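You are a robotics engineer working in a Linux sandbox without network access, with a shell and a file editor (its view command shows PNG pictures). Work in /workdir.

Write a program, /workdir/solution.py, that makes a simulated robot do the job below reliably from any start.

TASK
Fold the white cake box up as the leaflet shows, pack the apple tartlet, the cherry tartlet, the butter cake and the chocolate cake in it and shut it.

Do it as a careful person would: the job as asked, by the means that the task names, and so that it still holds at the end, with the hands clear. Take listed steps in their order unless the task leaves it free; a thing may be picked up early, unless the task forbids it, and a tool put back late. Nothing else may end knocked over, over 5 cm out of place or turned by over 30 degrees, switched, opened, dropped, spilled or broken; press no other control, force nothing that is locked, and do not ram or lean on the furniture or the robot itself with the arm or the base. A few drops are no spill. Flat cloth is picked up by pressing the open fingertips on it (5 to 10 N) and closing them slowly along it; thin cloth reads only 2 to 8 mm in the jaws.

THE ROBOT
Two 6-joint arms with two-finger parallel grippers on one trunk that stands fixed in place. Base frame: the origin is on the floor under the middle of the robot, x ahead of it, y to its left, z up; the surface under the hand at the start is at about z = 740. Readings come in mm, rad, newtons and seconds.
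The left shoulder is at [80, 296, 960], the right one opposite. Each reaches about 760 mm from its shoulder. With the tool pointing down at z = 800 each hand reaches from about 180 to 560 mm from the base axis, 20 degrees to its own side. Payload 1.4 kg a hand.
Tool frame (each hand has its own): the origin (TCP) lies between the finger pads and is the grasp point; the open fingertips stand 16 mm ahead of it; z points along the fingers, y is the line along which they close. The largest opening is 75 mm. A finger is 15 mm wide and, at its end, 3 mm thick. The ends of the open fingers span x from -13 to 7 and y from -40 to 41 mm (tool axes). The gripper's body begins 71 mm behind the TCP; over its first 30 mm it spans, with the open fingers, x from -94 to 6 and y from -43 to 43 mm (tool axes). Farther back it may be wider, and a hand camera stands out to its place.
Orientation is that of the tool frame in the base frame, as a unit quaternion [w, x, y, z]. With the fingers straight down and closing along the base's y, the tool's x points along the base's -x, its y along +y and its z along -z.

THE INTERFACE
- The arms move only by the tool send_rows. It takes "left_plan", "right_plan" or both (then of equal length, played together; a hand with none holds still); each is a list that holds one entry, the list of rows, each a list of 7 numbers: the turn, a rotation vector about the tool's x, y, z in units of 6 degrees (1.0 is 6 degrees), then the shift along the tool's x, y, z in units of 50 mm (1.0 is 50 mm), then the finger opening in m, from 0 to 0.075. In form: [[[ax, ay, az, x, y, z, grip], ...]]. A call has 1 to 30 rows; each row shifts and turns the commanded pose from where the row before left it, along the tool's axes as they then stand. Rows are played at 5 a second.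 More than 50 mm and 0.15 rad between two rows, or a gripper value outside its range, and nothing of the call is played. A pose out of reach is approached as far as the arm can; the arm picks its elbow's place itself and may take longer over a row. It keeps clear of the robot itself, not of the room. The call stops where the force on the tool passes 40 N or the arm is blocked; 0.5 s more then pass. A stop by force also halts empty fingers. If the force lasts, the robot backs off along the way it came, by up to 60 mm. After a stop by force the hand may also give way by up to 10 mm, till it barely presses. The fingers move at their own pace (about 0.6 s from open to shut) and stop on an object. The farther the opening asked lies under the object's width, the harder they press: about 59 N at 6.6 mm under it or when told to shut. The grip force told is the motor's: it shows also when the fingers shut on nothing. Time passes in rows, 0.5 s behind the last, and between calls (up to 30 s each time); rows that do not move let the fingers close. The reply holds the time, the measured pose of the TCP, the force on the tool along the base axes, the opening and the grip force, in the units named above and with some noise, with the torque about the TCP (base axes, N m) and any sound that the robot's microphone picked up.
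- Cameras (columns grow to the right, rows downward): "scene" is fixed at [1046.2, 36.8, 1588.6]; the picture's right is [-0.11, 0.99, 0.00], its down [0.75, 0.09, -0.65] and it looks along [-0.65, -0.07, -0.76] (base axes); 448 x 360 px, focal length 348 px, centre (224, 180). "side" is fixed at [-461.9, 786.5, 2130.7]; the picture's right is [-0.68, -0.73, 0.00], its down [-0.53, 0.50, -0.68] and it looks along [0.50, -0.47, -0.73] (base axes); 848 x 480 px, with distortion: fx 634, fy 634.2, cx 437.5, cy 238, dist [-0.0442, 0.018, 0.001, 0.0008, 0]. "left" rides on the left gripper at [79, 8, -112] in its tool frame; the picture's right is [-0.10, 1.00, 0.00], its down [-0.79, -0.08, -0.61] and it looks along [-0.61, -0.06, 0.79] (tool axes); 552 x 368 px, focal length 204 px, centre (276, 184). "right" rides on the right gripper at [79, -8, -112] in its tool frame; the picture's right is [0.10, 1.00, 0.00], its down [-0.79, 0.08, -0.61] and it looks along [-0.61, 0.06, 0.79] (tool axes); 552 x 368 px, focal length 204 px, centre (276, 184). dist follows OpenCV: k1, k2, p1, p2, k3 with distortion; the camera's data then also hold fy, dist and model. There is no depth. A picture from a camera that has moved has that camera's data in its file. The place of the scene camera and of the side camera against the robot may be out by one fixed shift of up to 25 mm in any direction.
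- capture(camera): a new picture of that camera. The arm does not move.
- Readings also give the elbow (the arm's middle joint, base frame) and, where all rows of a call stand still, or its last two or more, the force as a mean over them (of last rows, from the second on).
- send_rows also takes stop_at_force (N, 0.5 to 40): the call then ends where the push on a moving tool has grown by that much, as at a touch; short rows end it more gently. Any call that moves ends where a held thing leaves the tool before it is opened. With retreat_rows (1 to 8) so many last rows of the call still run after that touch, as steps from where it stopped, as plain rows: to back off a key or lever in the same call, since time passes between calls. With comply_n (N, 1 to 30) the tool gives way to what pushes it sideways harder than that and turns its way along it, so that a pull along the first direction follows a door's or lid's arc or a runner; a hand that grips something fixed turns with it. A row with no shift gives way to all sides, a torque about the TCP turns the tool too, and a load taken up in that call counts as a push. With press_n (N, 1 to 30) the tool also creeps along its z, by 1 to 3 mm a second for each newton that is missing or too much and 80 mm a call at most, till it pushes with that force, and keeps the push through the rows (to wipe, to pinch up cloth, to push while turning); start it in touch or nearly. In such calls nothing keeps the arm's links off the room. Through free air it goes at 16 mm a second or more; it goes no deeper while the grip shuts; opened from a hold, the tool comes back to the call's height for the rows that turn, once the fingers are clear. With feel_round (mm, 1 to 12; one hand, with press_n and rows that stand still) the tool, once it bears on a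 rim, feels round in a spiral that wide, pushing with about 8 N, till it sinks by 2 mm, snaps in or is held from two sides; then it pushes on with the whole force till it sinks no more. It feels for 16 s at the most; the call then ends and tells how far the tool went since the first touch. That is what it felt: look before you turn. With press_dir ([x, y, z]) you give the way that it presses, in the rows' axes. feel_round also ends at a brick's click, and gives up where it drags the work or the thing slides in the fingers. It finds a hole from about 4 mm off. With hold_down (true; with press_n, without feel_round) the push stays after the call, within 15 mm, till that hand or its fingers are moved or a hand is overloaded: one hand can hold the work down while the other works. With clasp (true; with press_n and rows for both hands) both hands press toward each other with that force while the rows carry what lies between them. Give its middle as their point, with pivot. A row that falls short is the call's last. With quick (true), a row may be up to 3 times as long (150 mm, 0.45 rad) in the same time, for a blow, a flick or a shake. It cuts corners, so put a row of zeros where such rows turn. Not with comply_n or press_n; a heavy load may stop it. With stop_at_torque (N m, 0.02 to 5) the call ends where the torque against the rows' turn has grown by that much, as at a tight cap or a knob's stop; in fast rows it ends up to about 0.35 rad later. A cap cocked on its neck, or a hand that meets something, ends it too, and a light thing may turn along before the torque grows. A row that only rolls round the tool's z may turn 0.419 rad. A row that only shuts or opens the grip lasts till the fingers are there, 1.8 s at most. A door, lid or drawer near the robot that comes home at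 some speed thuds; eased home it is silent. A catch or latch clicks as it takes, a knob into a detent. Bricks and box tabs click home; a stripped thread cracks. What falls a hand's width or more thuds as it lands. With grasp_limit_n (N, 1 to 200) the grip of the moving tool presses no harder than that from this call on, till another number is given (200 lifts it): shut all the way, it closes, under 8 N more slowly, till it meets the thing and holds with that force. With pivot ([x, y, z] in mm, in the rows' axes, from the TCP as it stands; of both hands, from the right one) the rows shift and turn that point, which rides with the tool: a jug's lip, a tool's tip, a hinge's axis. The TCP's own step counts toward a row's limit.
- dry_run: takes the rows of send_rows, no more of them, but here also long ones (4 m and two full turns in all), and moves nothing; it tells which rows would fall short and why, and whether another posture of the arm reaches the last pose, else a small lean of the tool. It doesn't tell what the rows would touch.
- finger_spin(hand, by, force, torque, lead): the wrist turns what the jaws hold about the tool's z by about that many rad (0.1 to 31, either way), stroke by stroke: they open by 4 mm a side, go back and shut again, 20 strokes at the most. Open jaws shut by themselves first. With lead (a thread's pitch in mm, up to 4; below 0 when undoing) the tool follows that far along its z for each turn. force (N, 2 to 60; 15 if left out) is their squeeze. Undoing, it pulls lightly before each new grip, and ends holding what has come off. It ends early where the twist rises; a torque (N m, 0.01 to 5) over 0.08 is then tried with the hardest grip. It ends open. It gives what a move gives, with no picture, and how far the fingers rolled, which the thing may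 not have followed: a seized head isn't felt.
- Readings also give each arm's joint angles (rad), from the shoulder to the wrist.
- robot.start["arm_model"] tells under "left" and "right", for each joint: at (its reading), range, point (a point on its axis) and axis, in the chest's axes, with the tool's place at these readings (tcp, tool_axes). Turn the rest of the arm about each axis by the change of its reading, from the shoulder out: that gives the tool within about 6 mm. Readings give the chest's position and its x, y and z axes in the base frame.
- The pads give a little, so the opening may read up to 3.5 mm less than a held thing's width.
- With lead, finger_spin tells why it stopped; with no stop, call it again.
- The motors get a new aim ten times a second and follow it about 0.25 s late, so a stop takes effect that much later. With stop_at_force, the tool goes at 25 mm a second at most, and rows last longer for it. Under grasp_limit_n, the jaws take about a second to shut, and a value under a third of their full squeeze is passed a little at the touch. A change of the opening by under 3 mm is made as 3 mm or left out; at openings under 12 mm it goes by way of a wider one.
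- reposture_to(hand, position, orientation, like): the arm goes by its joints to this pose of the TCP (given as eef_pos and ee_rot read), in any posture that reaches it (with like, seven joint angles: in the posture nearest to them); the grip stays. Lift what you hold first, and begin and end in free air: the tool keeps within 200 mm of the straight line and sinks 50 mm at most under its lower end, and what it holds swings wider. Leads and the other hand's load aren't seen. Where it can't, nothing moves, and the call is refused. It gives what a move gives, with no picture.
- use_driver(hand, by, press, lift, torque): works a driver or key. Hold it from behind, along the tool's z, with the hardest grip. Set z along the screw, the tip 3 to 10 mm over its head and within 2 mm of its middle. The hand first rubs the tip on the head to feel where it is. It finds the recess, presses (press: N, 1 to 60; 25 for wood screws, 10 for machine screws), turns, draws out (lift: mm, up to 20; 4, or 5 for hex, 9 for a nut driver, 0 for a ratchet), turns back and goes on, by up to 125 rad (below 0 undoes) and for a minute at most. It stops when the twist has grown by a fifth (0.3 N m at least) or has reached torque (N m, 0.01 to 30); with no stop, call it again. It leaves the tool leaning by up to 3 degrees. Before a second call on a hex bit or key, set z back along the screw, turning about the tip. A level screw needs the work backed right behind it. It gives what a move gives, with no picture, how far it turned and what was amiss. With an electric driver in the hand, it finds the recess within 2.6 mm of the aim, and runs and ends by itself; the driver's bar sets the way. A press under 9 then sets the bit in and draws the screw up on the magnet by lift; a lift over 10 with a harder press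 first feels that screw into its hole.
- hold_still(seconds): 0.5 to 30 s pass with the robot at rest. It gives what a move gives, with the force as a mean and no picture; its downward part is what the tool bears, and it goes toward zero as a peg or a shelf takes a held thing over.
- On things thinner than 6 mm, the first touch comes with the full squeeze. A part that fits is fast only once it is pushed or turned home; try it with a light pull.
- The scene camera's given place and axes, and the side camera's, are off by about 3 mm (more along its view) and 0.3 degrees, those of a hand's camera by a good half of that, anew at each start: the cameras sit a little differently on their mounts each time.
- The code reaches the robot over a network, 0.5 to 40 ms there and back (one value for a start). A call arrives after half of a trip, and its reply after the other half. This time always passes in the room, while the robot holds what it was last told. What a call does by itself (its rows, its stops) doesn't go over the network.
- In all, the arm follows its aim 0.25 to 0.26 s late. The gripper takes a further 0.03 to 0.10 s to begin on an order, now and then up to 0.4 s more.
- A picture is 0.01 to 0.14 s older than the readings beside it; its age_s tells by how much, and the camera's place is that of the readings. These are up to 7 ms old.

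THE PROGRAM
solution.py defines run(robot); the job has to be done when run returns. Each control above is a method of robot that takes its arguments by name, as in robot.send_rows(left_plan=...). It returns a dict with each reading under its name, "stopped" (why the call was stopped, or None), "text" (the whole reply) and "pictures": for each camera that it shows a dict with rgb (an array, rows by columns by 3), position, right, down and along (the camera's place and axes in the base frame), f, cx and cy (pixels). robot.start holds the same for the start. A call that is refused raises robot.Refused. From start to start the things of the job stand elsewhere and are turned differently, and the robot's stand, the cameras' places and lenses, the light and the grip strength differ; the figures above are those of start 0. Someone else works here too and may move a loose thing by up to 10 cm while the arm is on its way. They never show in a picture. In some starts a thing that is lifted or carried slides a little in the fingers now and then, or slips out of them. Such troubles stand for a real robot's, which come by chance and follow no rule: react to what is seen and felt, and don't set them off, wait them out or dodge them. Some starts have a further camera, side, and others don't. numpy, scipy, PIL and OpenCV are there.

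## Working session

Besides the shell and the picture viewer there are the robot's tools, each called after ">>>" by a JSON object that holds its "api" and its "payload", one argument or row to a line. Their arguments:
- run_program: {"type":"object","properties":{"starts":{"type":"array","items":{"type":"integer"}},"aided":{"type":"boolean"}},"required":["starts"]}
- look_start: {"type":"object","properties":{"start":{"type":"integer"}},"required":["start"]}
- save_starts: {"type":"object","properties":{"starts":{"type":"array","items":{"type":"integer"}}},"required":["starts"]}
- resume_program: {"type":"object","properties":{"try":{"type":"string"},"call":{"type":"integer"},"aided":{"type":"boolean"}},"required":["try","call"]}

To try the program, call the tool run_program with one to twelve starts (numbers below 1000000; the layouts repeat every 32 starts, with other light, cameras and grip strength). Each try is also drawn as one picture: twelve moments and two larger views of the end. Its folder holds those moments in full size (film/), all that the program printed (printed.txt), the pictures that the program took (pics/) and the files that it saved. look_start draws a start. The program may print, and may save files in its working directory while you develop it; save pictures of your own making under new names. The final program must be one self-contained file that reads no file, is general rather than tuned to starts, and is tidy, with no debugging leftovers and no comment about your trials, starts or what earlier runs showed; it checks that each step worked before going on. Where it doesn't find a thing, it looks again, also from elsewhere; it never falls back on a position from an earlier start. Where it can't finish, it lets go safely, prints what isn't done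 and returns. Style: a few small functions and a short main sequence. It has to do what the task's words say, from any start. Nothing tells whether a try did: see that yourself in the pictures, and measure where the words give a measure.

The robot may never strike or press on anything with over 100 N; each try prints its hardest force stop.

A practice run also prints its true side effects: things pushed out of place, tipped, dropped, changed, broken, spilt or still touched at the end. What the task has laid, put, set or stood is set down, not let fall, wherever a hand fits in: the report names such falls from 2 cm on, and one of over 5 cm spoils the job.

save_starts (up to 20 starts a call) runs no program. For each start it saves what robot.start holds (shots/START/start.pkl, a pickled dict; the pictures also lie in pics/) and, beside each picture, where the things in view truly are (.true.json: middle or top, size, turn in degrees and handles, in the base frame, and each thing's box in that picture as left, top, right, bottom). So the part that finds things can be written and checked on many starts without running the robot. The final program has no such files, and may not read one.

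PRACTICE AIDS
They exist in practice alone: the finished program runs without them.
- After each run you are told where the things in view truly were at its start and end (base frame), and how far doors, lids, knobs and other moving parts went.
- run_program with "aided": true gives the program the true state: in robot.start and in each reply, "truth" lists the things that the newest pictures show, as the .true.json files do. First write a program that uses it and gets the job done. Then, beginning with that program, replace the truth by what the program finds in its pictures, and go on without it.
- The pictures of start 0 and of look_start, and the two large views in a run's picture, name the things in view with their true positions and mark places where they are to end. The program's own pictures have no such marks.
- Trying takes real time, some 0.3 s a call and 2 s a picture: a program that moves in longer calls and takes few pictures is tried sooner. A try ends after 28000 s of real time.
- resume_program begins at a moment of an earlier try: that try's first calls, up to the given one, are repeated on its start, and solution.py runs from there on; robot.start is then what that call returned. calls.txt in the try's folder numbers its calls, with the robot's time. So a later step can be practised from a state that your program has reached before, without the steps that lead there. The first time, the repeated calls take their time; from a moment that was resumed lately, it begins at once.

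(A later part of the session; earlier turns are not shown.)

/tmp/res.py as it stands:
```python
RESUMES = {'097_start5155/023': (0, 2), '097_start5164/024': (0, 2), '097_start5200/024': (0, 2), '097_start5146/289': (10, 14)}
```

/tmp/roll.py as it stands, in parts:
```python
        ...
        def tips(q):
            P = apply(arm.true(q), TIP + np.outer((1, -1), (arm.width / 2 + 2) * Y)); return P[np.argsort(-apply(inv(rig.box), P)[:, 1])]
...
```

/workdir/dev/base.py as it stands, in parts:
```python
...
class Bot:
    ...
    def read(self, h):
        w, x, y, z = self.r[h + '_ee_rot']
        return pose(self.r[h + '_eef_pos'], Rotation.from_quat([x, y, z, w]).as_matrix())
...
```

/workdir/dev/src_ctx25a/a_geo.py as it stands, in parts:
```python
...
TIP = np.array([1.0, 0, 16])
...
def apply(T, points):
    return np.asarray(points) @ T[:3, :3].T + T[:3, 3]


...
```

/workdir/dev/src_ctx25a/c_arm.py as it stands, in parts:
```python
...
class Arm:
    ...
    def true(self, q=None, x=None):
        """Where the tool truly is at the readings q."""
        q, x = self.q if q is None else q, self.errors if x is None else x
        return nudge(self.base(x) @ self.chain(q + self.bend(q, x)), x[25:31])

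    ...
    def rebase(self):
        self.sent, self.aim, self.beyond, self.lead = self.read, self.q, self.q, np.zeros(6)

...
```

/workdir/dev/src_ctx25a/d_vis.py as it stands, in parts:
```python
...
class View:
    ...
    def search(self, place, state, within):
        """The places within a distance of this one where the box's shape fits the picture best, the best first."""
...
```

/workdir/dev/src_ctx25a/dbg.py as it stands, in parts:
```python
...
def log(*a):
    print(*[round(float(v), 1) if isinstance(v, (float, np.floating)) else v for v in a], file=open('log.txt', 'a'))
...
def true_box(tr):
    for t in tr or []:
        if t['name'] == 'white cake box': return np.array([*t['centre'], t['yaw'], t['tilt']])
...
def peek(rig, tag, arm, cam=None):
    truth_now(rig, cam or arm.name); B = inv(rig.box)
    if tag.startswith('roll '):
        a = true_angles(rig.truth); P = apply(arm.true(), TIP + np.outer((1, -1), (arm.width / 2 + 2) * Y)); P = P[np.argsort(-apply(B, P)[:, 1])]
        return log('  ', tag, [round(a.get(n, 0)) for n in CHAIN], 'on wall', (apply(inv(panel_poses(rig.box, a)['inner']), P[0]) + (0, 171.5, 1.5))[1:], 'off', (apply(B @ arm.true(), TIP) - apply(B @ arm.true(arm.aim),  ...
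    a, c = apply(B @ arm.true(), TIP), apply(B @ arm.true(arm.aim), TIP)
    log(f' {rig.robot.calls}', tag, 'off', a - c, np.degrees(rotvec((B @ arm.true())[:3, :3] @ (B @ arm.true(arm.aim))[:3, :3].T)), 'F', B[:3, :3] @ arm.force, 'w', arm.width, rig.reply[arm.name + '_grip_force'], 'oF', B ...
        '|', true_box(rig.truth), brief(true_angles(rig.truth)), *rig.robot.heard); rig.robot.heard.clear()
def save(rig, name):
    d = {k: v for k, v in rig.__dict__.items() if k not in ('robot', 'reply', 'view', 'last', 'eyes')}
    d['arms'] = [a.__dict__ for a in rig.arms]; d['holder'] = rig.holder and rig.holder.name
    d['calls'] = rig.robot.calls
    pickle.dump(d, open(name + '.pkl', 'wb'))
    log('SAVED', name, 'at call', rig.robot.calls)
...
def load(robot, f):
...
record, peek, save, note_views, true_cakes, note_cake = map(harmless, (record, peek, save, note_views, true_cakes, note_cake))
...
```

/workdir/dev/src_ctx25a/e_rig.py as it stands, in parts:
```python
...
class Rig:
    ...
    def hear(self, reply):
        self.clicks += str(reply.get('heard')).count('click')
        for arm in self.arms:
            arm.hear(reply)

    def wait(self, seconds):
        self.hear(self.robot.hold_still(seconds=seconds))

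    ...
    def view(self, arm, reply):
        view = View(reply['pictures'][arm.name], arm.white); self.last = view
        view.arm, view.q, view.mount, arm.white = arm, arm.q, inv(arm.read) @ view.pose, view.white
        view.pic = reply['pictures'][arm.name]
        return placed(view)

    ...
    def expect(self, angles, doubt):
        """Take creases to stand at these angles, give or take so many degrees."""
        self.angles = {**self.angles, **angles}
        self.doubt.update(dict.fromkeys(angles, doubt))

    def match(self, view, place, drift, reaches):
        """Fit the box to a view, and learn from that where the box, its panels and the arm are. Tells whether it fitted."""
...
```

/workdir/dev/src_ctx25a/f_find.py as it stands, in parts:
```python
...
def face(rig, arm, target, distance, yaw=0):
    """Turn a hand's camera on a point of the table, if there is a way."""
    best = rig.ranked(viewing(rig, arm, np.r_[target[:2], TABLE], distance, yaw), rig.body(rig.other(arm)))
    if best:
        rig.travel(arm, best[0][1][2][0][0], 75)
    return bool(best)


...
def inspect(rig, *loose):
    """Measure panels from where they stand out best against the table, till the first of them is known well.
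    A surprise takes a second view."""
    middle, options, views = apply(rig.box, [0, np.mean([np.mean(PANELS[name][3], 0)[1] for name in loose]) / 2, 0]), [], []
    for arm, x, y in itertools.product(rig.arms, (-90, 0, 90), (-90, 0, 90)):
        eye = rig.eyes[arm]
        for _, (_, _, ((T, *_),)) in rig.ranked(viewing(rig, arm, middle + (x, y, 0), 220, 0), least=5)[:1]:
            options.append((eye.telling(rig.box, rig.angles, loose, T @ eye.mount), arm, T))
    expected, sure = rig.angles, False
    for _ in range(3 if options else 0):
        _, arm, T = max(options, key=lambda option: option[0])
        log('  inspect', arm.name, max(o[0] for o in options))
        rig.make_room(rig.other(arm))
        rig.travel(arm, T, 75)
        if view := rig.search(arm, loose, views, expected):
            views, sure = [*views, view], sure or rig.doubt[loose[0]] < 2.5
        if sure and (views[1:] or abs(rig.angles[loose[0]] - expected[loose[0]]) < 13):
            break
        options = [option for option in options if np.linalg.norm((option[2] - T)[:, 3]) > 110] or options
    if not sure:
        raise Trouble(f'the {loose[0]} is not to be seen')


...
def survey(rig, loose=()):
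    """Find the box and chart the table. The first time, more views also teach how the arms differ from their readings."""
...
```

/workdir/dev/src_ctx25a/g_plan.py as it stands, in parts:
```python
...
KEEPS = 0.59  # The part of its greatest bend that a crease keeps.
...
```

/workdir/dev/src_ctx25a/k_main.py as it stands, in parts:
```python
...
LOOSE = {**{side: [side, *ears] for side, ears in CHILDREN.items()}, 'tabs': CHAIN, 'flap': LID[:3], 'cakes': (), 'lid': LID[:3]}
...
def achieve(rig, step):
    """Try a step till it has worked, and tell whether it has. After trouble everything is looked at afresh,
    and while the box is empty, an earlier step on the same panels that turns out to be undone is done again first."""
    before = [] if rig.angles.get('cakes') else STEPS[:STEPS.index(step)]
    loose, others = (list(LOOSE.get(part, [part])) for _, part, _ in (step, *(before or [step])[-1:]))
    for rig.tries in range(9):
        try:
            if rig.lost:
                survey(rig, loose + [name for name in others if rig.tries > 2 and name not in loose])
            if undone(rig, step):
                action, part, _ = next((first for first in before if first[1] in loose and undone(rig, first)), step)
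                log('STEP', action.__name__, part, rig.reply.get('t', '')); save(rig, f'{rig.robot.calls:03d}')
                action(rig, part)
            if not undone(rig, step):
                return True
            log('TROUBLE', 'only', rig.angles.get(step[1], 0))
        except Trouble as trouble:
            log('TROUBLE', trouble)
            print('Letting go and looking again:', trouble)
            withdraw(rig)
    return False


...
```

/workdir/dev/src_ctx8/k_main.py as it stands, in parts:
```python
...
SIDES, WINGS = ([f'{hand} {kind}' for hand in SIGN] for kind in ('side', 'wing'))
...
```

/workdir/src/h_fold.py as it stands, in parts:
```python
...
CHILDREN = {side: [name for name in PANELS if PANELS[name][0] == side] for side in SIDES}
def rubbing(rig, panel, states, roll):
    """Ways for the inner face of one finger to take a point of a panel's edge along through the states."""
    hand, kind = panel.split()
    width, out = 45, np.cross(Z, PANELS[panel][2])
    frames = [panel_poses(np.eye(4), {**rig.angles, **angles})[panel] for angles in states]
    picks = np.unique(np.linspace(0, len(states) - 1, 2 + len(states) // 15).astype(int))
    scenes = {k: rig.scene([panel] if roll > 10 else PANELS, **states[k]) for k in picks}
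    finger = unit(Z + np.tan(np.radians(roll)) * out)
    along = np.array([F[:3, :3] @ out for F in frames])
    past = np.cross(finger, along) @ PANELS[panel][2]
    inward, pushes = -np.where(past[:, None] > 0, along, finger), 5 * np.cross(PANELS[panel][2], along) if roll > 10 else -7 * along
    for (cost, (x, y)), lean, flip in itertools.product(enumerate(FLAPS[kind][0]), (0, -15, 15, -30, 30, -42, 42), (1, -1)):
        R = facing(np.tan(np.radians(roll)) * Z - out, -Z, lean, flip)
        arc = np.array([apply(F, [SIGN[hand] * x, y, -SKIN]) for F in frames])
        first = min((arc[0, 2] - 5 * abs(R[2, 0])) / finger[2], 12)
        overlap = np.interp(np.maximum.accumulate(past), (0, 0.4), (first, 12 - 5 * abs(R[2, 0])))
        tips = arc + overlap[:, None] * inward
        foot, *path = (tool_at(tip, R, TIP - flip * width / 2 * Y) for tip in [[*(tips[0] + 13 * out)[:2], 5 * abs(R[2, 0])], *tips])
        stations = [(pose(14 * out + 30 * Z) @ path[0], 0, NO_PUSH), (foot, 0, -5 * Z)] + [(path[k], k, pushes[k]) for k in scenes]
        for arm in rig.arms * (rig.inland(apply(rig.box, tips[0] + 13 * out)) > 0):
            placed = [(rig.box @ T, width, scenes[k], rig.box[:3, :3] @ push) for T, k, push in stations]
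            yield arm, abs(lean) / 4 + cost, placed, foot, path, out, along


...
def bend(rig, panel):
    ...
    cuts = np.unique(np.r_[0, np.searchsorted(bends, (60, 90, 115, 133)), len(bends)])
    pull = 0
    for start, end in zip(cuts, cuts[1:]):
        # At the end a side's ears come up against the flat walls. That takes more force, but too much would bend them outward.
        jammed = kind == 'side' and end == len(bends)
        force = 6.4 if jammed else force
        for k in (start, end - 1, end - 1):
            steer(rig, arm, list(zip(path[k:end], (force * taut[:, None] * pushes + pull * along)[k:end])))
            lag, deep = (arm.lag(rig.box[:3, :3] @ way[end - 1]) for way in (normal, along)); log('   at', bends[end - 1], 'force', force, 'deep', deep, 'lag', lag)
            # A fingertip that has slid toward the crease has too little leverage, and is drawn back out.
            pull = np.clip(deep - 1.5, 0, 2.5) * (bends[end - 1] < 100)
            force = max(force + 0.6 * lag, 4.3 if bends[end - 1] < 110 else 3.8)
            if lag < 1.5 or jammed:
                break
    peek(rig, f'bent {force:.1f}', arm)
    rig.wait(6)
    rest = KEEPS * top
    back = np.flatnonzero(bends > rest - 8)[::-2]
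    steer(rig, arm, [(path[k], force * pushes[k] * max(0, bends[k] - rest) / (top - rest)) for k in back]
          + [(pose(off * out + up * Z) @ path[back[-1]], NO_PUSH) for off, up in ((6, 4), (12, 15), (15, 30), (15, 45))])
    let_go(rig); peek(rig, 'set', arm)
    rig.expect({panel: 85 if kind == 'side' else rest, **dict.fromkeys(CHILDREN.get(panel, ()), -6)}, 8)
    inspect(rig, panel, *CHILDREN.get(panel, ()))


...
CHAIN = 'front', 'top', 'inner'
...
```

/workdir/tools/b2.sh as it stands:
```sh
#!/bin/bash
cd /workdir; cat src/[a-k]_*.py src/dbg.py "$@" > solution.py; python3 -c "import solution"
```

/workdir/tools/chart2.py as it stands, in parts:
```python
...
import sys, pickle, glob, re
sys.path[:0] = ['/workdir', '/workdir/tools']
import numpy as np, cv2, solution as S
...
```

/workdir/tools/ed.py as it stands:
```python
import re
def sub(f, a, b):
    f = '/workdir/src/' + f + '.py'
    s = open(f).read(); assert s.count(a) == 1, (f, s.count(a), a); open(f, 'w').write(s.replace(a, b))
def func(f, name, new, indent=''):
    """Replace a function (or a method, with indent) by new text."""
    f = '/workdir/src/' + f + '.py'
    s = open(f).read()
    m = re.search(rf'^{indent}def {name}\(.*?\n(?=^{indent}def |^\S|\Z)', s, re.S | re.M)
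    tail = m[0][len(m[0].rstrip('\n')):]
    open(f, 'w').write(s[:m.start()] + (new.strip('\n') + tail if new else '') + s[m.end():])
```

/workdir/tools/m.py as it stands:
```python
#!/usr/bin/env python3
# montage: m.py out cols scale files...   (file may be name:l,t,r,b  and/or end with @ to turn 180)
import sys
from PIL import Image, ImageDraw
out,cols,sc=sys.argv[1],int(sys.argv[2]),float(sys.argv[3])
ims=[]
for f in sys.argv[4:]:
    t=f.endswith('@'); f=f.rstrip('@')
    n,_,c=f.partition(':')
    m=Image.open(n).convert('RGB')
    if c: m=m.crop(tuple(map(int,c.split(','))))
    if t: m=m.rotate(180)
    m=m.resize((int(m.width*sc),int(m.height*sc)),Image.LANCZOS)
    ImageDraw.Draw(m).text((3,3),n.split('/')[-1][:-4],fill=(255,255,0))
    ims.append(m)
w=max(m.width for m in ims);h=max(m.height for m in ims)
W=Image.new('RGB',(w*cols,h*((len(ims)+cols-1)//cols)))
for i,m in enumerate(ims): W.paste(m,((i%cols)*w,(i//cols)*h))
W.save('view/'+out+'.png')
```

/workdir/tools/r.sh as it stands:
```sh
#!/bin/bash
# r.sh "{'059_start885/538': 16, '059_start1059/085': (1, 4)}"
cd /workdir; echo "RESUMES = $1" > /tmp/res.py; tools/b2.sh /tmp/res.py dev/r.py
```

```bash
cd /workdir && P=runs/107_start3853/pics; python3 tools/m.py out 2 0.9 $P/{073_right,077_right}.png $P/08[0-9]_right.png; sed -n 60,148p src/g_plan.py | cut -c1-200 | grep -n -A32 "def held_down"; cat > /tmp/bs.py <<'E'
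import glob,re,collections
rows=[]
for d in sorted(glob.glob('/workdir/runs/0[6-9]*_*')+glob.glob('/workdir/runs/10*_*')):
    try: L=open(d+'/log.txt').read().splitlines()
    except: continue
    if int(d.split('/')[-1][:3])<66: continue
    for k,l in enumerate(L):
        if m:=re.match(r"plan bend the (\w+) (\w+) \('(\w+)', (?:np.float64\()?([\d.]+)",l):
            b=next((x for x in L[k:k+30] if ' bent ' in x),None)
            if not b: continue
            off=[float(a) for a in re.search(r'off \[([^\]]*)\]',b)[1].split()]
            a=re.search(r' %s%s=([\d.]+)'%(m[1][0],m[2][0]),b)
            rows.append((m[2],float(m[4]),a and float(a[1]),round(sum(o*o for o in off)**.5),d.split('/')[-1],m[1][0]+m[3][0]))
by=collections.defaultdict(list)
for r in rows: by[r[0],r[1]].append(r)
for k,rs in sorted(by.items()):
    ok=[r[2] for r in rs if r[2]]
    print(k,len(rs),'min',min(ok,default=0),'maxoff',max(r[3] for r in rs),[r[2:] for r in rs if r[2] and r[2]<132])
E
python3 /tmp/bs.py
```

```text
10:def held_down(rig, what, ways, spots, force, wishes, states=(), crease=NO_PUSH):
11-    """Pick one of the ways to do a step, and let the other hand hold the box down at one of the spots.
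12-    A push square to a crease would turn the box unless the hold is in line with it."""
13-    holds = functools.partial(pressing, rig, spots, force)
14-    misfit = lambda *pair: abs(np.subtract(*(apply(way[2][-1][0], TIP) for way in pair)) @ rig.box[:3, :3] @ crease) / 6
15-    option, (holder, _, _, G, force) = arrange(rig, what, lambda least: best_pair(rig, ways(), holds, least, misfit), wishes, states)
16-    rig.make_room(option[0])
17-    rig.travel(holder, pose(45 * Z) @ rig.box @ G, 0)
18-    rig.look(holder)
19-    rig.holder = holder
20-    steer(rig, holder, [(pose(up * Z) @ G, NO_PUSH) for up in (35, 25, 16, 9, 4, 1, 0)]
21-          + [(G, -part * force * Z) for part in (0.1, 0.25, 0.45, 0.6, 0.7)])
22-    # The rest of the push is welcome, but the robot may not allow it.
23-    if not rig.play({holder: [(holder.aim, 0, -part * force * Z) for part in (0.85, 1)]}) and rig.reply['stopped']:
24-        raise Trouble('the hold gave way')
25-    return option
26-
27-
28-def pinching(rig, panel, spots, leans, states, now=None, width=STRADDLE):
29-    """Ways to pinch a panel and follow it through the states. Shutting the fingers twists it to the first of them."""
30-    now, words = now or rig.angles, panel.split()
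31-    ahead, parts = abs(states[0].get(panel, 0) - now.get(panel, 0)), DOUBLE if panel == 'front' else [panel]
32-    mirror = [SIGN.get(words[0], 1), -1 if 'front' in words else 1, 1]
33-    picks = [states[k] for k in np.unique(np.linspace(0, len(states) - 1, 6).astype(int))]
34-    frames = [(panel_poses(rig.box, state)[panel], rig.scene(parts, **state)) for state in picks]
35-    now, scene = panel_poses(rig.box, now)[panel], rig.scene(parts, **now)
36-    square_on, width = np.cross(PANELS[panel][2], Z), width + 0.5 * ahead
37-    for spot, lean, flip in itertools.product(spots, leans, (1, -1)):
38-        spot = np.r_[spot, 0][:3] * mirror
39-        G = tool_at(spot, facing(Z, square_on, lean, flip))
40-        T = tool_at(apply(now, spot), (frames[0][0] @ G)[:3, :3])
41-        stations = [(backed(T, by), width, scene) for by in (45, 0)] + [(P @ G, 3, scene) for P, scene in frames]
42-        for arm in rig.arms:
('side', 0.0) 14 min 52.4 maxoff 17 [(52.4, 17, '083_start2442', 'rr')]
('side', 1.0) 18 min 64.1 maxoff 21 [(64.1, 21, '066_start1323', 'll')]
('side', 2.0) 10 min 139.3 maxoff 10 []
('side', 3.0) 27 min 64.3 maxoff 20 [(64.3, 20, '066_start1323', 'll'), (64.4, 20, '097_start5119', 'll')]
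('side', 3.8) 12 min 14.0 maxoff 33 [(69.6, 33, '066_start1257', 'rr'), (14.0, 28, '066_start1257', 'rr'), (14.3, 26, '073_start1257', 'rr'), (69.8, 31, '073_start1257', 'rr')]
('side', 4.0) 2 min 141.2 maxoff 10 []
('side', 4.8) 28 min 69.6 maxoff 30 [(69.6, 28, '073_start1257', 'rr'), (70.5, 30, '083_start2697', 'rr')]
('side', 5.8) 1 min 141.8 maxoff 9 []
('side', 6.8) 2 min 139.7 maxoff 11 []
('side', 7.5) 8 min 70.4 maxoff 39 [(70.4, 39, '079_start2251', 'rr')]
('side', 7.8) 1 min 142.5 maxoff 10 []
('side', 8.5) 1 min 145.0 maxoff 9 []
('side', 9.5) 12 min 69.6 maxoff 38 [(69.6, 38, '073_start1602', 'rr')]
('side', 10.5) 2 min 144.4 maxoff 11 []
('side', 11.5) 13 min 140.3 maxoff 15 []
('side', 12.5) 23 min 13.2 maxoff 38 [(13.2, 38, '066_start1323', 'll'), (68.2, 34, '083_start2583', 'rr'), (67.1, 34, '107_start4183', 'rr'), (67.7, 32, '107_start4215', 'rr'), (67.0, 36, '107_start4247', 'rr')]
('side', 14.5) 6 min 68.9 maxoff 34 [(68.9, 34, '107_start3853', 'rr')]
('wing', 0.0) 3 min 152.5 maxoff 7 []
('wing', 1.0) 1 min 155.7 maxoff 3 []
('wing', 2.0) 58 min 67.3 maxoff 21 [(67.3, 21, '066_start1323', 'll'), (69.0, 20, '083_start2251', 'll'), (69.0, 20, '083_start2251', 'll')]
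('wing', 4.8) 35 min 152.4 maxoff 8 []
('wing', 5.8) 17 min 150.8 maxoff 8 []
('wing', 7.5) 3 min 161.2 maxoff 8 []
('wing', 8.5) 27 min 159.2 maxoff 10 []
('wing', 9.5) 1 min 160.5 maxoff 4 []
```

View /workdir/view/out.png

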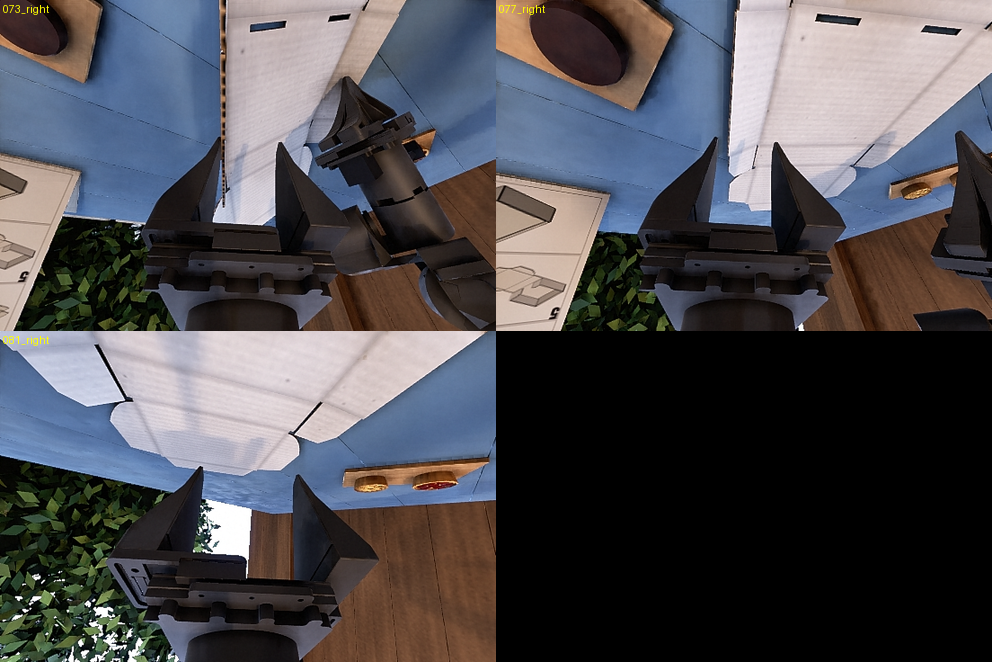

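```bash
cd /workdir && python3 - <<'E'
import sys; sys.path.insert(0,'/workdir/tools')
from ed import *
sub('h_fold',"log('   at', bends[end - 1], 'force', force, 'deep', deep, 'lag', lag)","log('   at', bends[end - 1], 'force', force, 'deep', deep, 'lag', lag); peek(rig, 'cut', arm)")
E
grep -n "SAVED" runs/107_start4183/log.txt | head -5; tools/r.sh "{'107_start3853/063': (2, 3)}"; cat dev/r.py
```

```text
13:SAVED 025 at call 25
29:SAVED 059 at call 59
42:SAVED 082 at call 82
53:SAVED 104 at call 104
64:SAVED 123 at call 123
def run(robot):
    def misfit(f):
        d = pickle.load(open('/workdir/runs/' + f + '.pkl', 'rb'))
        return sum(np.linalg.norm(a['read'][:3, 3] - robot.start[a['name'] + '_eef_pos']) for a in d['arms'])
    f = min(RESUMES, key=misfit); only = RESUMES[f]; log('RESUMED', f, misfit(f))
    rig = load(robot, f)
    if isinstance(only, list):
        for action, part in only:
            log('STEP', action, part); globals()[action](rig, part); save(rig, action)
    else:
        work(rig, STEPS[slice(*only)] if isinstance(only, tuple) else STEPS[only:])
```

>>> {"api": "resume_program", "payload": {
  "try": "107_start3853",
  "call": 63,
  "aided": true
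}}

```text
start 3853: the program ran to its end; ended at 213 s after 33 calls; force stops 0; side effects: none; picture: runs/108_start3853/film.png
truly, at the start (base frame, mm): white cake box middle [464.0, 5.0, 741.0], turned -60.0 degrees; apple tartlet middle [501.0, 350.0, 757.0], turned 68.0 degrees; white cake box inside top [465.0, 6.0, 743.0], turned -60.0 degrees; cherry tartlet middle [421.0, 383.0, 757.0], turned 108.0 degrees; butter cake middle [532.0, -303.0, 757.0], turned 75.0 degrees; chocolate cake middle [540.0, -217.0, 757.0], turned 115.0 degrees; white cake box left side middle [409.0, 101.0, 741.0], turned to 0.0 degrees (shut 90.0, open 0.0); white cake box left back ear middle [493.0, 149.0, 741.0], turned to 0.0 degrees (shut 90.0, open 0.0); white cake box left front ear middle [322.0, 51.0, 741.0], turned to -0.0 degrees (shut 90.0, open 0.0); tartlet board middle [461.0, 367.0, 744.0], turned 68.0 degrees; white cake box left lid wing middle [581.0, 188.0, 741.0], turned to 0.0 degrees (shut 90.0, open 0.0); white cake box back wall middle [548.0, 54.0, 741.0], turned to -0.0 degrees (shut 90.0, open 0.0); white cake box front wall middle [379.0, -44.0, 741.0], turned to -0.0 degrees (shut 90.0, open 0.0); white cake box wall top middle [356.0, -57.0, 741.0], turned to -0.0 degrees (shut 90.0, open 0.0); white cake box inner wall middle [333.0, -70.0, 741.0], turned to 0.0 degrees (shut 90.0, open 0.0); white cake box lid middle [629.0, 100.0, 741.0], turned to 0.0 degrees (shut 90.0, open 0.0)
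truly, at the end (base frame, mm): white cake box middle [451.0, 9.0, 742.0], turned -66.0 degrees; apple tartlet middle [501.0, 350.0, 757.0], turned 68.0 degrees; white cake box inside top [453.0, 10.0, 743.0], turned -66.0 degrees; cherry tartlet middle [421.0, 383.0, 757.0], turned 108.0 degrees; butter cake middle [532.0, -303.0, 757.0], turned 75.0 degrees; chocolate cake middle [540.0, -217.0, 757.0], turned 115.0 degrees; tartlet board middle [461.0, 367.0, 744.0], turned 68.0 degrees; white cake box right front ear middle [401.0, -127.0, 757.0], turned to 1.3 degrees (shut 90.0, open 0.0); cake board middle [536.0, -260.0, 744.0], turned -5.0 degrees; white cake box left side middle [407.0, 110.0, 745.0], turned to 9.2 degrees (shut 90.0, open 0.0); white cake box left front ear middle [316.0, 70.0, 745.0], turned to 0.0 degrees (shut 90.0, open 0.0); white cake box left back ear middle [497.0, 148.0, 745.0], turned to 0.4 degrees (shut 90.0, open 0.0); white cake box inner wall middle [313.0, -51.0, 742.0], turned to -0.0 degrees (shut 90.0, open 0.0); white cake box wall top middle [337.0, -41.0, 742.0], turned to -0.0 degrees (shut 90.0, open 0.0); white cake box right side middle [493.0, -87.0, 756.0], turned to 38.1 degrees (shut 90.0, open 0.0); white cake box front wall middle [362.0, -30.0, 742.0], turned to 0.3 degrees (shut 90.0, open 0.0)
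truly, parts that move: white cake box left side turns from 90 (shut) to 0 (open) degrees: 0 at the start, 0 to 30.4 on the way, 9.2 at the end; white cake box left back ear turns from 90 (shut) to 0 (open) degrees: 0 at the start, 0 to 0.4 on the way, 0.4 at the end; white cake box left front ear turns from 90 (shut) to 0 (open) degrees: -0 at the start, -0 to -0 on the way, 0 at the end; white cake box left lid wing turns from 90 (shut) to 0 (open) degrees: 0 at the start, 0 to 1.4 on the way, 1.4 at the end; white cake box back wall turns from 90 (shut) to 0 (open) degrees: -0 at the start, -0 to 11.6 on the way, -0 at the end; white cake box front wall turns from 90 (shut) to 0 (open) degrees: -0 at the start, -0 to 2.5 on the way, 0.3 at the end; white cake box wall top turns from 90 (shut) to 0 (open) degrees: -0 at the start, -0 to -0 on the way, -0 at the end; white cake box inner wall turns from 90 (shut) to 0 (open) degrees: 0 at the start, 0 to 0 on the way, -0 at the end
```

```bash
cd /workdir && cut -c1-190 runs/108_start3853/log.txt; ls runs/108_start3853/pics | grep png | tr '\n' ' '; P=runs/108_start3853/pics; python3 tools/m.py out 3 0.75 $(ls $P/*right.png | sed -n 3,8p)
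```

```text
RESUMED 107_start3853/063 0.2
STEP bend right side 143.5
SAVED 063 at call 63
plan bend the right side ('right', 14.5) ('left', np.float64(6.0))
  look68 187 194 314 [ 0.1  2.7  1.1 -0.   0.2  0.1]  
  look72 203 210 241 [-3.8  1.4  0.3 -0.2  0.  -0.3]  
   felt -1.5
 75 edge off [-5.7 -5.  -1.7] [-0.7  1.   0.2] F [ 3.1  0.6 -0.2] w 45.2 1.1 oF [ 0.5  0.3 21.7] | [462.   4. 741. -60.   0.] ls=9.1 rs=28.2
   at 56.0 force 4.3 deep 1.6 lag -1.1
 77 cut off [-9.6 -4.3 -3. ] [-0.6  1.9  1.4] F [ 3.3  3.  -3.8] w 45.2 1.1 oF [-1.2  0.5 22. ] | [462.   4. 741. -60.   0.] ls=9.1 rs=62.7
   at 88.0 force 4.3 deep 2.4 lag 0.0
 79 cut off [ -0.3 -12.3 -11.4] [-2.4  0.4 -0. ] F [ 5.3  0.  -2.2] w 45.6 2.5 oF [-0.6  0.7 20.8] | [457.   6. 741. -63.   0.] ls=9.2 rs=68.1
   at 112.0 force 4.3 deep 3.1 lag 1.1
 81 cut off [ 11.8 -11.6 -12.7] [-2.4 -1.8 -1.7] F [ 9.3 -0.9  0.4] w 45.6 3.5 oF [-1.6  0.9 21.1] | [457.   7. 741. -63.   0.] ls=9.2 rs=71.3
   at 132.0 force 5.0 deep 4.7 lag 0.7
 83 cut off [ 20.1 -12.4 -16.8] [-3.  -3.9 -2.6] F [ 8.3 -0.6  3.3] w 45.6 3.0 oF [-1.1  0.5 22.4] | [457.   7. 741. -63.   0.] ls=9.2 rs=70.3
   at 156.0 force 6.4 deep 4.5 lag -1.3
 85 cut off [ 21.4 -20.8 -15.6] [-5.  -3.2 -2.9] F [ 8.2 -6.4 15.6] w 45.2 0.8 oF [-2.4  1.1 20.4] | [453.   8. 741. -65.   0.] ls=9.2 rs=68.4
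 86 bent 5.6 off [ 21.4 -20.8 -15.6] [-5.  -3.2 -2.9] F [ 8.2 -6.4 15.6] w 45.2 0.8 oF [-2.4  1.1 20.4] | [453.   8. 741. -65.   0.] ls=9.2 rs=68.4
 91 set off [ 2.3 -1.  -0.7] [ 0.1 -0.7 -0. ] F [ 0.2  0.7 -1.8] w 44.9 0.1 oF [ 1.2  1.5 -1.6] | [451.   9. 742. -66.   0.] ls=9.2 rs=38.1
  inspect left 31.8
  look94 90 105 110 [ 0.2  0.8  2.2  0.2  4.1 -1. ] rs:93~2/38 rfe:7~2/1 rbe:14~5/0 
082_right.png 089_left.png 094_right.png 097_right.png 099_right.png 102_right.png 104_right.png 106_right.png 108_right.png 109_right.png 115_right.png 119_left.png 
```

View /workdir/view/out.png

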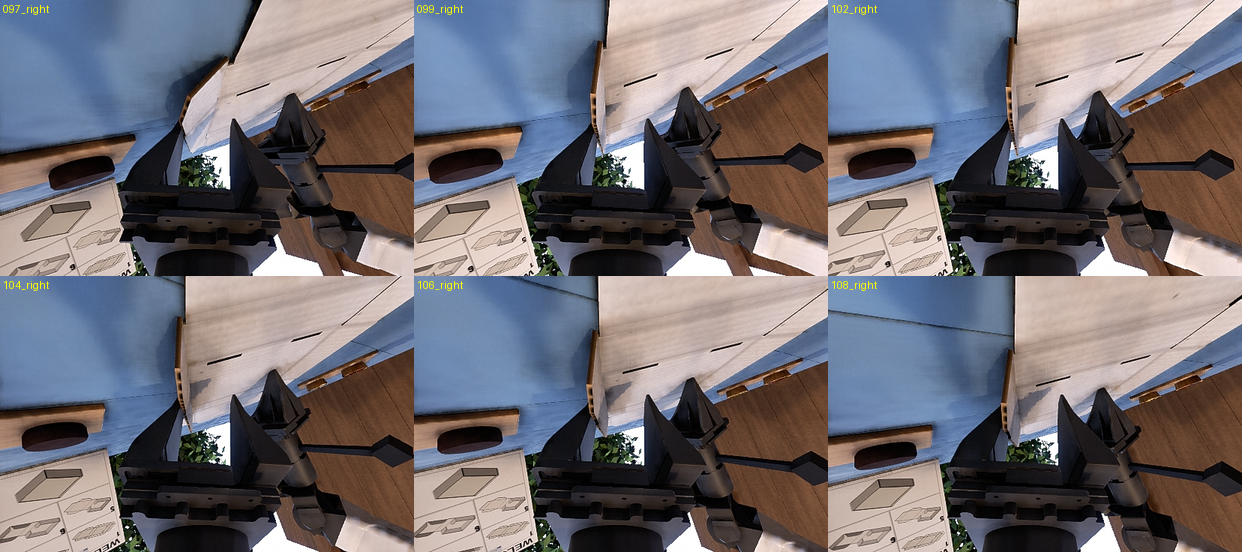

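```bash
cd /workdir && cat > /tmp/bs.py <<'E'
import glob,re,collections, numpy as np
rows=[]
for d in sorted(glob.glob('/workdir/runs/[01]*_*')):
    if int(d.split('/')[-1][:3])<79: continue
    try: L=open(d+'/log.txt').read().splitlines()
    except: continue
    for k,l in enumerate(L):
        if m:=re.match(r"plan bend the (\w+) (\w+) \('(\w+)', (?:np.float64\()?([\d.]+)",l):
            blk=L[k:k+30]
            j=next((i for i,x in enumerate(blk) if ' bent ' in x),None)
            if j is None: continue
            b=blk[j]
            at=[tuple(map(float,x.groups())) for x in (re.match(r'\s+at ([\d.]+) force ([\d.]+) deep ([-\d.]+) lag ([-\d.]+)',x) for x in blk[:j]) if x]
            e=next(x for x in blk if 'edge off' in x)
            a=re.search(r' %s%s=([\d.]+)'%(m[1][0],m[2][0]),b); a0=re.search(r' %s%s=([\d.]+)'%(m[1][0],m[2][0]),e)
            if not a or not at: continue
            rows.append((m[2],float(a[1]),float(m[4]),a0 and float(a0[1]),at,d.split('/')[-1],m[1][0]+m[3][0]))
for kind in ('side','wing'):
    R=[r for r in rows if r[0]==kind]
    print(kind,len(R))
    for r in R:
        if r[1]<132: print('  FAIL',r[1:4],r[5:],[x[2:] for x in r[4][:3]])
    ok=[r for r in R if r[1]>=132]
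    for lo,hi in ((0,16),(16,60)):
        o=[r for r in ok if r[3] and lo<=r[3]<hi and r[4][0][0]<60]
        if o:
            A=np.array([[*r[4][0][2:],*next(x for x in r[4] if x[0]==88)[2:], *next(x for x in r[4] if x[0]==112)[2:]] for r in o])
            print('  start',lo,hi,len(o),'deep56 lag56 deep88 lag88 deep112 lag112');print(np.percentile(A,[2,10,50,90,98],axis=0).round(1))
E
python3 /tmp/bs.py
```

```text
side 121
  FAIL (70.4, 7.5, 22.8) ('079_start2251', 'rr') [(2.5, -0.4), (0.9, 0.3), (2.0, 2.0)]
  FAIL (52.4, 0.0, 18.4) ('083_start2442', 'rr') [(3.8, -0.6), (-2.5, -2.7), (-2.6, -6.8)]
  FAIL (68.2, 12.5, 31.6) ('083_start2583', 'rr') [(1.6, -0.8), (2.7, -0.1), (2.9, 0.7)]
  FAIL (70.5, 4.8, 32.8) ('083_start2697', 'rr') [(4.3, -0.7), (1.2, -0.6), (1.7, 0.8)]
  FAIL (64.4, 3.0, 14.6) ('097_start5119', 'll') [(1.7, -0.7), (-1.0, -1.0), (0.6, 0.0)]
  FAIL (68.9, 14.5, 29.5) ('107_start3853', 'rr') [(1.6, -1.2), (2.5, -0.1), (3.0, 1.1)]
  FAIL (67.1, 12.5, 33.2) ('107_start4183', 'rr') [(2.3, -1.0), (2.3, 0.1), (3.2, 1.1)]
  FAIL (67.7, 12.5, 27.9) ('107_start4215', 'rr') [(2.6, -1.1), (2.6, -0.5), (2.9, 0.4)]
  FAIL (67.0, 12.5, 34.5) ('107_start4247', 'rr') [(1.7, -0.7), (2.9, -0.0), (3.5, 0.5)]
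  FAIL (68.4, 14.5, 28.2) ('108_start3853', 'rr') [(1.6, -1.1), (2.4, 0.0), (3.1, 1.1)]
  start 0 16 67 deep56 lag56 deep88 lag88 deep112 lag112
[[-0.5 -1.1 -2.2 -2.1 -1.5 -2.5]
 [ 0.1 -0.9 -1.5 -1.6 -1.1 -1.9]
 [ 1.7 -0.4 -0.7 -1.  -0.6 -1.2]
 [ 2.7  0.2  0.2 -0.6  0.1 -0.5]
 [ 4.3  0.7  0.5 -0.   0.2 -0.2]]
  start 16 60 43 deep56 lag56 deep88 lag88 deep112 lag112
[[ 0.1 -1.2 -1.3 -1.6 -1.2 -2. ]
 [ 0.6 -1.1 -0.8 -1.4 -0.7 -1.5]
 [ 1.5 -0.5  0.3 -0.7  0.3 -0.8]
 [ 2.6  0.1  2.   0.4  1.4 -0.1]
 [ 3.4  0.7  2.3  0.8  1.6  0.3]]
wing 100
  FAIL (69.0, 2.0, 8.8) ('083_start2251', 'll') [(-0.1, -0.8), (-1.3, -0.7), (-1.3, -0.6)]
  FAIL (69.0, 2.0, 8.8) ('083_start2251', 'll') [(-0.1, -0.8), (-1.3, -0.7), (-1.3, -0.6)]
  start 0 16 86 deep56 lag56 deep88 lag88 deep112 lag112
[[-0.5 -0.9 -1.8 -1.7 -1.6 -1.5]
 [-0.  -0.6 -1.6 -1.5 -1.3 -1.3]
 [ 0.7  0.4 -0.8 -0.7 -0.6 -0.6]
 [ 1.5  1.   0.2  0.3  0.1 -0.1]
 [ 1.9  1.3  0.6  0.6  0.3  0.3]]
  start 16 60 11 deep56 lag56 deep88 lag88 deep112 lag112
[[ 0.4 -0.7 -0.   0.1 -0.1 -0.7]
 [ 0.5 -0.5  0.3  0.2  0.3 -0.3]
 [ 1.2 -0.3  0.7  0.6  0.6  0.3]
 [ 2.7  0.3  1.1  0.9  1.2  2.2]
 [ 3.3  0.5  1.3  1.   1.4  2.4]]
```

```bash
cd /workdir; awk '$1>=299 && $1<=378 {printf "%s:%s%s ", $1,$2,($4=="send_rows"?"":"*")}' runs/106_start4183/calls.txt; echo; P=runs/106_start4183/pics; python3 tools/m.py out 3 0.8 $P/{287_right,322_right,328_left,339_right,342_left,346_right}.png
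```

```text
299:770.2* 300:771.8 301:773.4 302:775.4 303:777.5 304:778.4 305:780.3 306:782.1 307:784.4 308:786.4 309:788.1 310:790.4 311:792.4 312:794.1 313:796.5 314:798.4 315:800.1 316:802.5 317:804.4 318:806.5 319:808.2 320:810.6 321:812.5 322:814.2 323:815.4 324:817.1 325:818.3 326:823.4 327:828.8 328:835.3 329:835.3* 330:839.4 331:839.4* 332:843.7 333:843.7* 334:850.3 335:853.0 336:853.9 337:854.0* 338:862.0 339:862.0* 340:866.0 341:867.0 342:867.0* 343:872.6 344:872.6* 345:875.6 346:876.6 347:880.9 348:880.9* 349:882.5 350:885.3 351:887.3 352:888.9 353:890.4 354:892.0 355:893.1 356:895.0 357:896.8 358:899.1 359:901.1 360:902.8 361:905.1 362:907.1 363:908.9 364:911.2 365:913.1 366:914.9 367:917.2 368:919.2 369:920.9 370:923.2 371:925.2 372:926.9 373:928.3 374:930.0 375:931.1 376:936.5 377:941.6 378:948.2 
```

View /workdir/view/out.png

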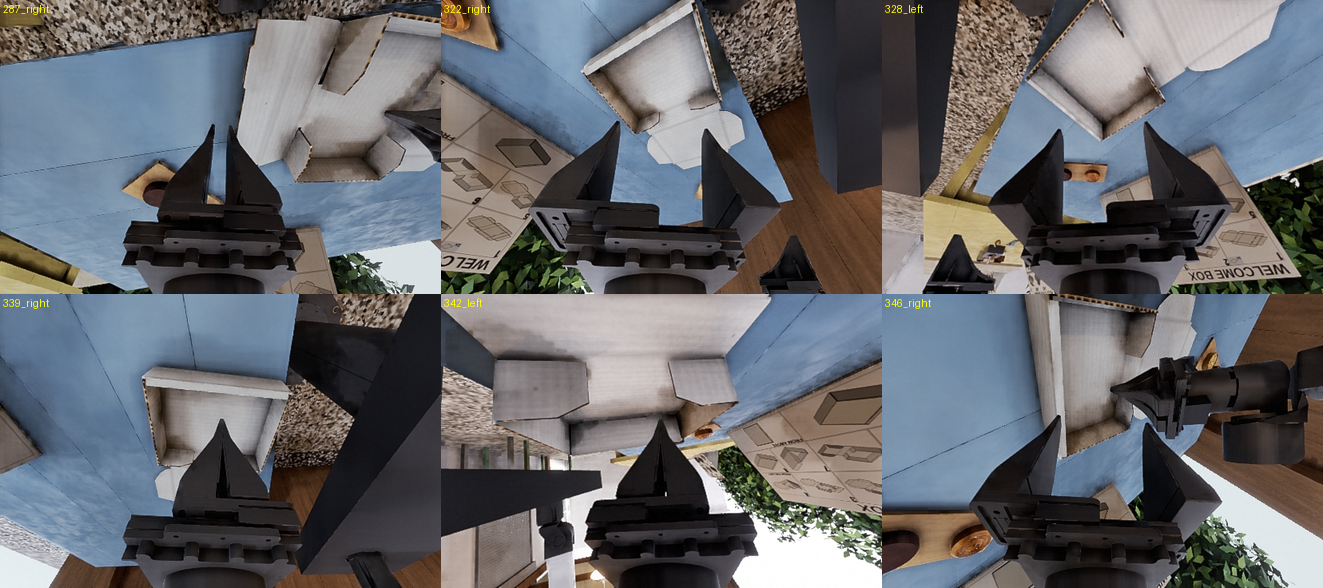

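```bash
cd /workdir && python3 - <<'E'
import sys; sys.path.insert(0,'/workdir/tools')
from ed import *
sub('h_fold',"; peek(rig, 'cut', arm)","")
sub('h_fold',"""        first = min((arc[0, 2] - 5 * abs(R[2, 0])) / finger[2], 12)
        overlap = np.interp(np.maximum.accumulate(past), (0, 0.4), (first, 12 - 5 * abs(R[2, 0])))
""","""        corner = 5 * abs(R[2, 0])
        overlap = np.interp(np.maximum.accumulate(past), (0, 0.4), (min((arc[0, 2] - corner) / finger[2], 10 - corner), 12 - corner))
""")
sub('h_fold',"[[*(tips[0] + 13 * out)[:2], 5 * abs(R[2, 0])], *tips])","[[*(tips[0] + 13 * out)[:2], corner], *tips])")
sub('h_fold',"""    rig.wait(6)
    rest = KEEPS * top
    back = np.flatnonzero(bends > rest - 8)[::-2]""","""    rig.wait(6)
    rest, astray = KEEPS * top, np.linalg.norm(apply(arm.true(), TIP) - apply(arm.true(arm.aim), TIP)) > 18
    back = np.flatnonzero(bends > rest - 8)[::-2]""")
sub('h_fold',"""    rig.expect({panel: 85 if kind == 'side' else rest, **dict.fromkeys(CHILDREN.get(panel, ()), -6)}, 8)
""","""    rig.expect({panel: 40 if astray else 85 if kind == 'side' else rest, **dict.fromkeys(CHILDREN.get(panel, ()), -6)}, 8)
    if astray:
        survey(rig, [panel])
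""")
sub('f_find',"""till the first of them is known well.
    A surprise takes a second view.\"\"\"""","""till the first of them is known well.
    A surprise takes a second view, and so does a steep panel, which can look like a low one from a single place.\"\"\"""")
sub('f_find',"abs(rig.angles[loose[0]] - expected[loose[0]]) < 13):","abs(rig.angles[loose[0]] - expected[loose[0]]) < 13 and expected[loose[0]] < 30):")
sub('k_main',"""    loose, others = (list(LOOSE.get(part, [part])) for _, part, _ in (step, *(before or [step])[-1:]))
    for rig.tries in range(9):
        try:
            if rig.lost:
                survey(rig, loose + [name for name in others if rig.tries > 2 and name not in loose])
""","""    own, others = (list(LOOSE.get(part, [part])) for _, part, _ in (step, *(before or [step])[-1:]))
    others = [side for side in SIDES if step[1] in CHILDREN[side]] or [name for name in others if name not in own]
    for rig.tries in range(9):
        loose = own + others * (rig.tries > 1)
        try:
            if rig.lost:
                survey(rig, loose)
""")
E
grep -n -A22 "^def achieve" src/k_main.py | cut -c1-170; grep SAVED runs/107_start4183/log.txt | tail -2
cat > /tmp/probe.py <<'E'
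def adopt(robot, f, **angles):
    rig = load(robot, f)
    for arm in rig.arms:
        arm.hear(robot.start); arm.rebase(); arm.grip = arm.width
    rig.expect(angles, 1); rig.holder = None
    return rig
def run(robot):
    rig = adopt(robot, '107_start4183/MARK', front=90, top=90, inner=90)
    peek(rig, 'start', rig.arms[0]); peek(rig, 'start', rig.arms[0], 'scene')
    rig.place = true_box(rig.truth)[[0, 1, 3]]
    survey(rig, CHAIN); save(rig, 'stuck')
    for yaw in (0, 60, -60):
        face(rig, rig.arms[0], apply(rig.box, [0, -60, 0]), 200, yaw); peek(rig, 'close', rig.arms[0])
E
```

```text
35:def achieve(rig, step):
36-    """Try a step till it has worked, and tell whether it has. After trouble everything is looked at afresh,
37-    and while the box is empty, an earlier step on the same panels that turns out to be undone is done again first."""
38-    before = [] if rig.angles.get('cakes') else STEPS[:STEPS.index(step)]
39-    own, others = (list(LOOSE.get(part, [part])) for _, part, _ in (step, *(before or [step])[-1:]))
40-    others = [side for side in SIDES if step[1] in CHILDREN[side]] or [name for name in others if name not in own]
41-    for rig.tries in range(9):
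42-        loose = own + others * (rig.tries > 1)
43-        try:
44-            if rig.lost:
45-                survey(rig, loose)
46-            if undone(rig, step):
47-                action, part, _ = next((first for first in before if first[1] in loose and undone(rig, first)), step)
48-                log('STEP', action.__name__, part, rig.reply.get('t', '')); save(rig, f'{rig.robot.calls:03d}')
49-                action(rig, part)
50-            if not undone(rig, step):
51-                return True
52-            log('TROUBLE', 'only', rig.angles.get(step[1], 0))
53-        except Trouble as trouble:
54-            log('TROUBLE', trouble)
55-            print('Letting go and looking again:', trouble)
56-            withdraw(rig)
57-    return False
SAVED 304 at call 304
SAVED 329 at call 329
```

```bash
cd /workdir && sed -i 's/MARK/329/' /tmp/probe.py && tools/b2.sh /tmp/probe.py && awk '$1>=250 && $1<=295 {printf "%s:%s%s ", $1,$2,($4=="send_rows"?"":"*")}' runs/106_start4183/calls.txt
```

```text
250:639.0 251:640.5 252:641.9 253:643.8 254:645.5 255:647.3 256:649.0 257:652.0 258:652.8 259:654.0 260:658.9 261:660.0 262:664.6 263:665.9 264:670.5 265:671.6 266:676.2 267:677.4 268:681.9 269:683.0 270:687.8 271:688.9 272:693.7 273:695.6 274:701.1 275:707.7 276:707.7* 277:711.8 278:711.8* 279:715.9 280:715.9* 281:722.3 282:722.3* 283:728.0 284:728.0* 285:732.0 286:732.1* 287:738.5 288:738.5* 289:741.6 290:748.1* 291:749.8 292:749.9* 293:756.7 294:761.8 295:761.9* 
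```

>>> {"api": "resume_program", "payload": {
  "try": "106_start4183",
  "call": 291,
  "aided": true
}}

```text
start 4183: the program ran to its end; ended at 801 s after 22 calls; force stops 0; side effects: none; picture: runs/109_start4183/film.png
truly, at the start (base frame, mm): white cake box middle [490.0, 160.0, 741.0], turned -43.0 degrees; apple tartlet middle [432.0, 404.0, 757.0], turned -39.0 degrees; white cake box inside top [491.0, 162.0, 743.0], turned -43.0 degrees; cherry tartlet middle [486.0, 471.0, 757.0], turned 1.0 degrees; butter cake middle [512.0, -252.0, 757.0], turned -158.0 degrees; chocolate cake middle [439.0, -298.0, 757.0], turned -118.0 degrees; white cake box left front ear middle [341.0, 163.0, 741.0], turned to -0.0 degrees (shut 90.0, open 0.0); white cake box left side middle [409.0, 236.0, 741.0], turned to 0.0 degrees (shut 90.0, open 0.0); white cake box front wall middle [423.0, 89.0, 741.0], turned to -0.0 degrees (shut 90.0, open 0.0); white cake box wall top middle [404.0, 70.0, 741.0], turned to -0.0 degrees (shut 90.0, open 0.0); white cake box left back ear middle [476.0, 307.0, 741.0], turned to 0.0 degrees (shut 90.0, open 0.0); white cake box inner wall middle [386.0, 50.0, 741.0], turned to 0.0 degrees (shut 90.0, open 0.0); cake board middle [476.0, -275.0, 744.0], turned 122.0 degrees; white cake box back wall middle [556.0, 232.0, 741.0], turned to -0.0 degrees (shut 90.0, open 0.0); tartlet board middle [459.0, 438.0, 744.0], turned -39.0 degrees; white cake box left lid wing middle [549.0, 370.0, 741.0], turned to 0.0 degrees (shut 90.0, open 0.0)
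truly, at the end (base frame, mm): white cake box middle [350.0, -2.0, 742.0], turned -11.0 degrees; apple tartlet middle [432.0, 404.0, 757.0], turned -39.0 degrees; white cake box inside top [350.0, 0.0, 743.0], turned -11.0 degrees; cherry tartlet middle [486.0, 471.0, 757.0], turned 1.0 degrees; butter cake middle [512.0, -252.0, 757.0], turned -158.0 degrees; chocolate cake middle [439.0, -298.0, 757.0], turned -118.0 degrees; white cake box wall top middle [336.0, -71.0, 790.0], turned to 70.2 degrees (shut 90.0, open 0.0); white cake box inner wall middle [337.0, -67.0, 768.0], turned to 107.4 degrees (shut 90.0, open 0.0); white cake box right front ear middle [393.0, -83.0, 766.0], turned to 89.6 degrees (shut 90.0, open 0.0); white cake box front wall middle [335.0, -75.0, 765.0], turned to 89.7 degrees (shut 90.0, open 0.0); white cake box right side middle [435.0, -19.0, 765.0], turned to 88.3 degrees (shut 90.0, open 0.0); white cake box left front ear middle [279.0, -60.0, 766.0], turned to 89.6 degrees (shut 90.0, open 0.0); white cake box left side middle [264.0, 16.0, 765.0], turned to 88.3 degrees (shut 90.0, open 0.0); white cake box right back ear middle [423.0, 55.0, 766.0], turned to 90.9 degrees (shut 90.0, open 0.0); white cake box left back ear middle [304.0, 79.0, 766.0], turned to 90.9 degrees (shut 90.0, open 0.0); white cake box back wall middle [369.0, 94.0, 742.0], turned to -0.0 degrees (shut 90.0, open 0.0)
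truly, parts that move: white cake box left front ear turns from 90 (shut) to 0 (open) degrees: -0 at the start, -9.7 to 155.4 on the way, 89.6 at the end; white cake box left side turns from 90 (shut) to 0 (open) degrees: 0 at the start, 0 to 139.2 on the way, 88.3 at the end; white cake box front wall turns from 90 (shut) to 0 (open) degrees: -0 at the start, -3.9 to 92.7 on the way, 89.7 at the end; white cake box wall top turns from 90 (shut) to 0 (open) degrees: -0 at the start, -0.1 to 98.2 on the way, 70.2 at the end; white cake box left back ear turns from 90 (shut) to 0 (open) degrees: 0 at the start, -9.7 to 155.1 on the way, 90.9 at the end; white cake box inner wall turns from 90 (shut) to 0 (open) degrees: 0 at the start, 0 to 108.9 on the way, 107.4 at the end; white cake box back wall turns from 90 (shut) to 0 (open) degrees: -0 at the start, -1.2 to 12 on the way, -0 at the end; white cake box left lid wing turns from 90 (shut) to 0 (open) degrees: 0 at the start, 0 to 1.4 on the way, 1.2 at the end
```

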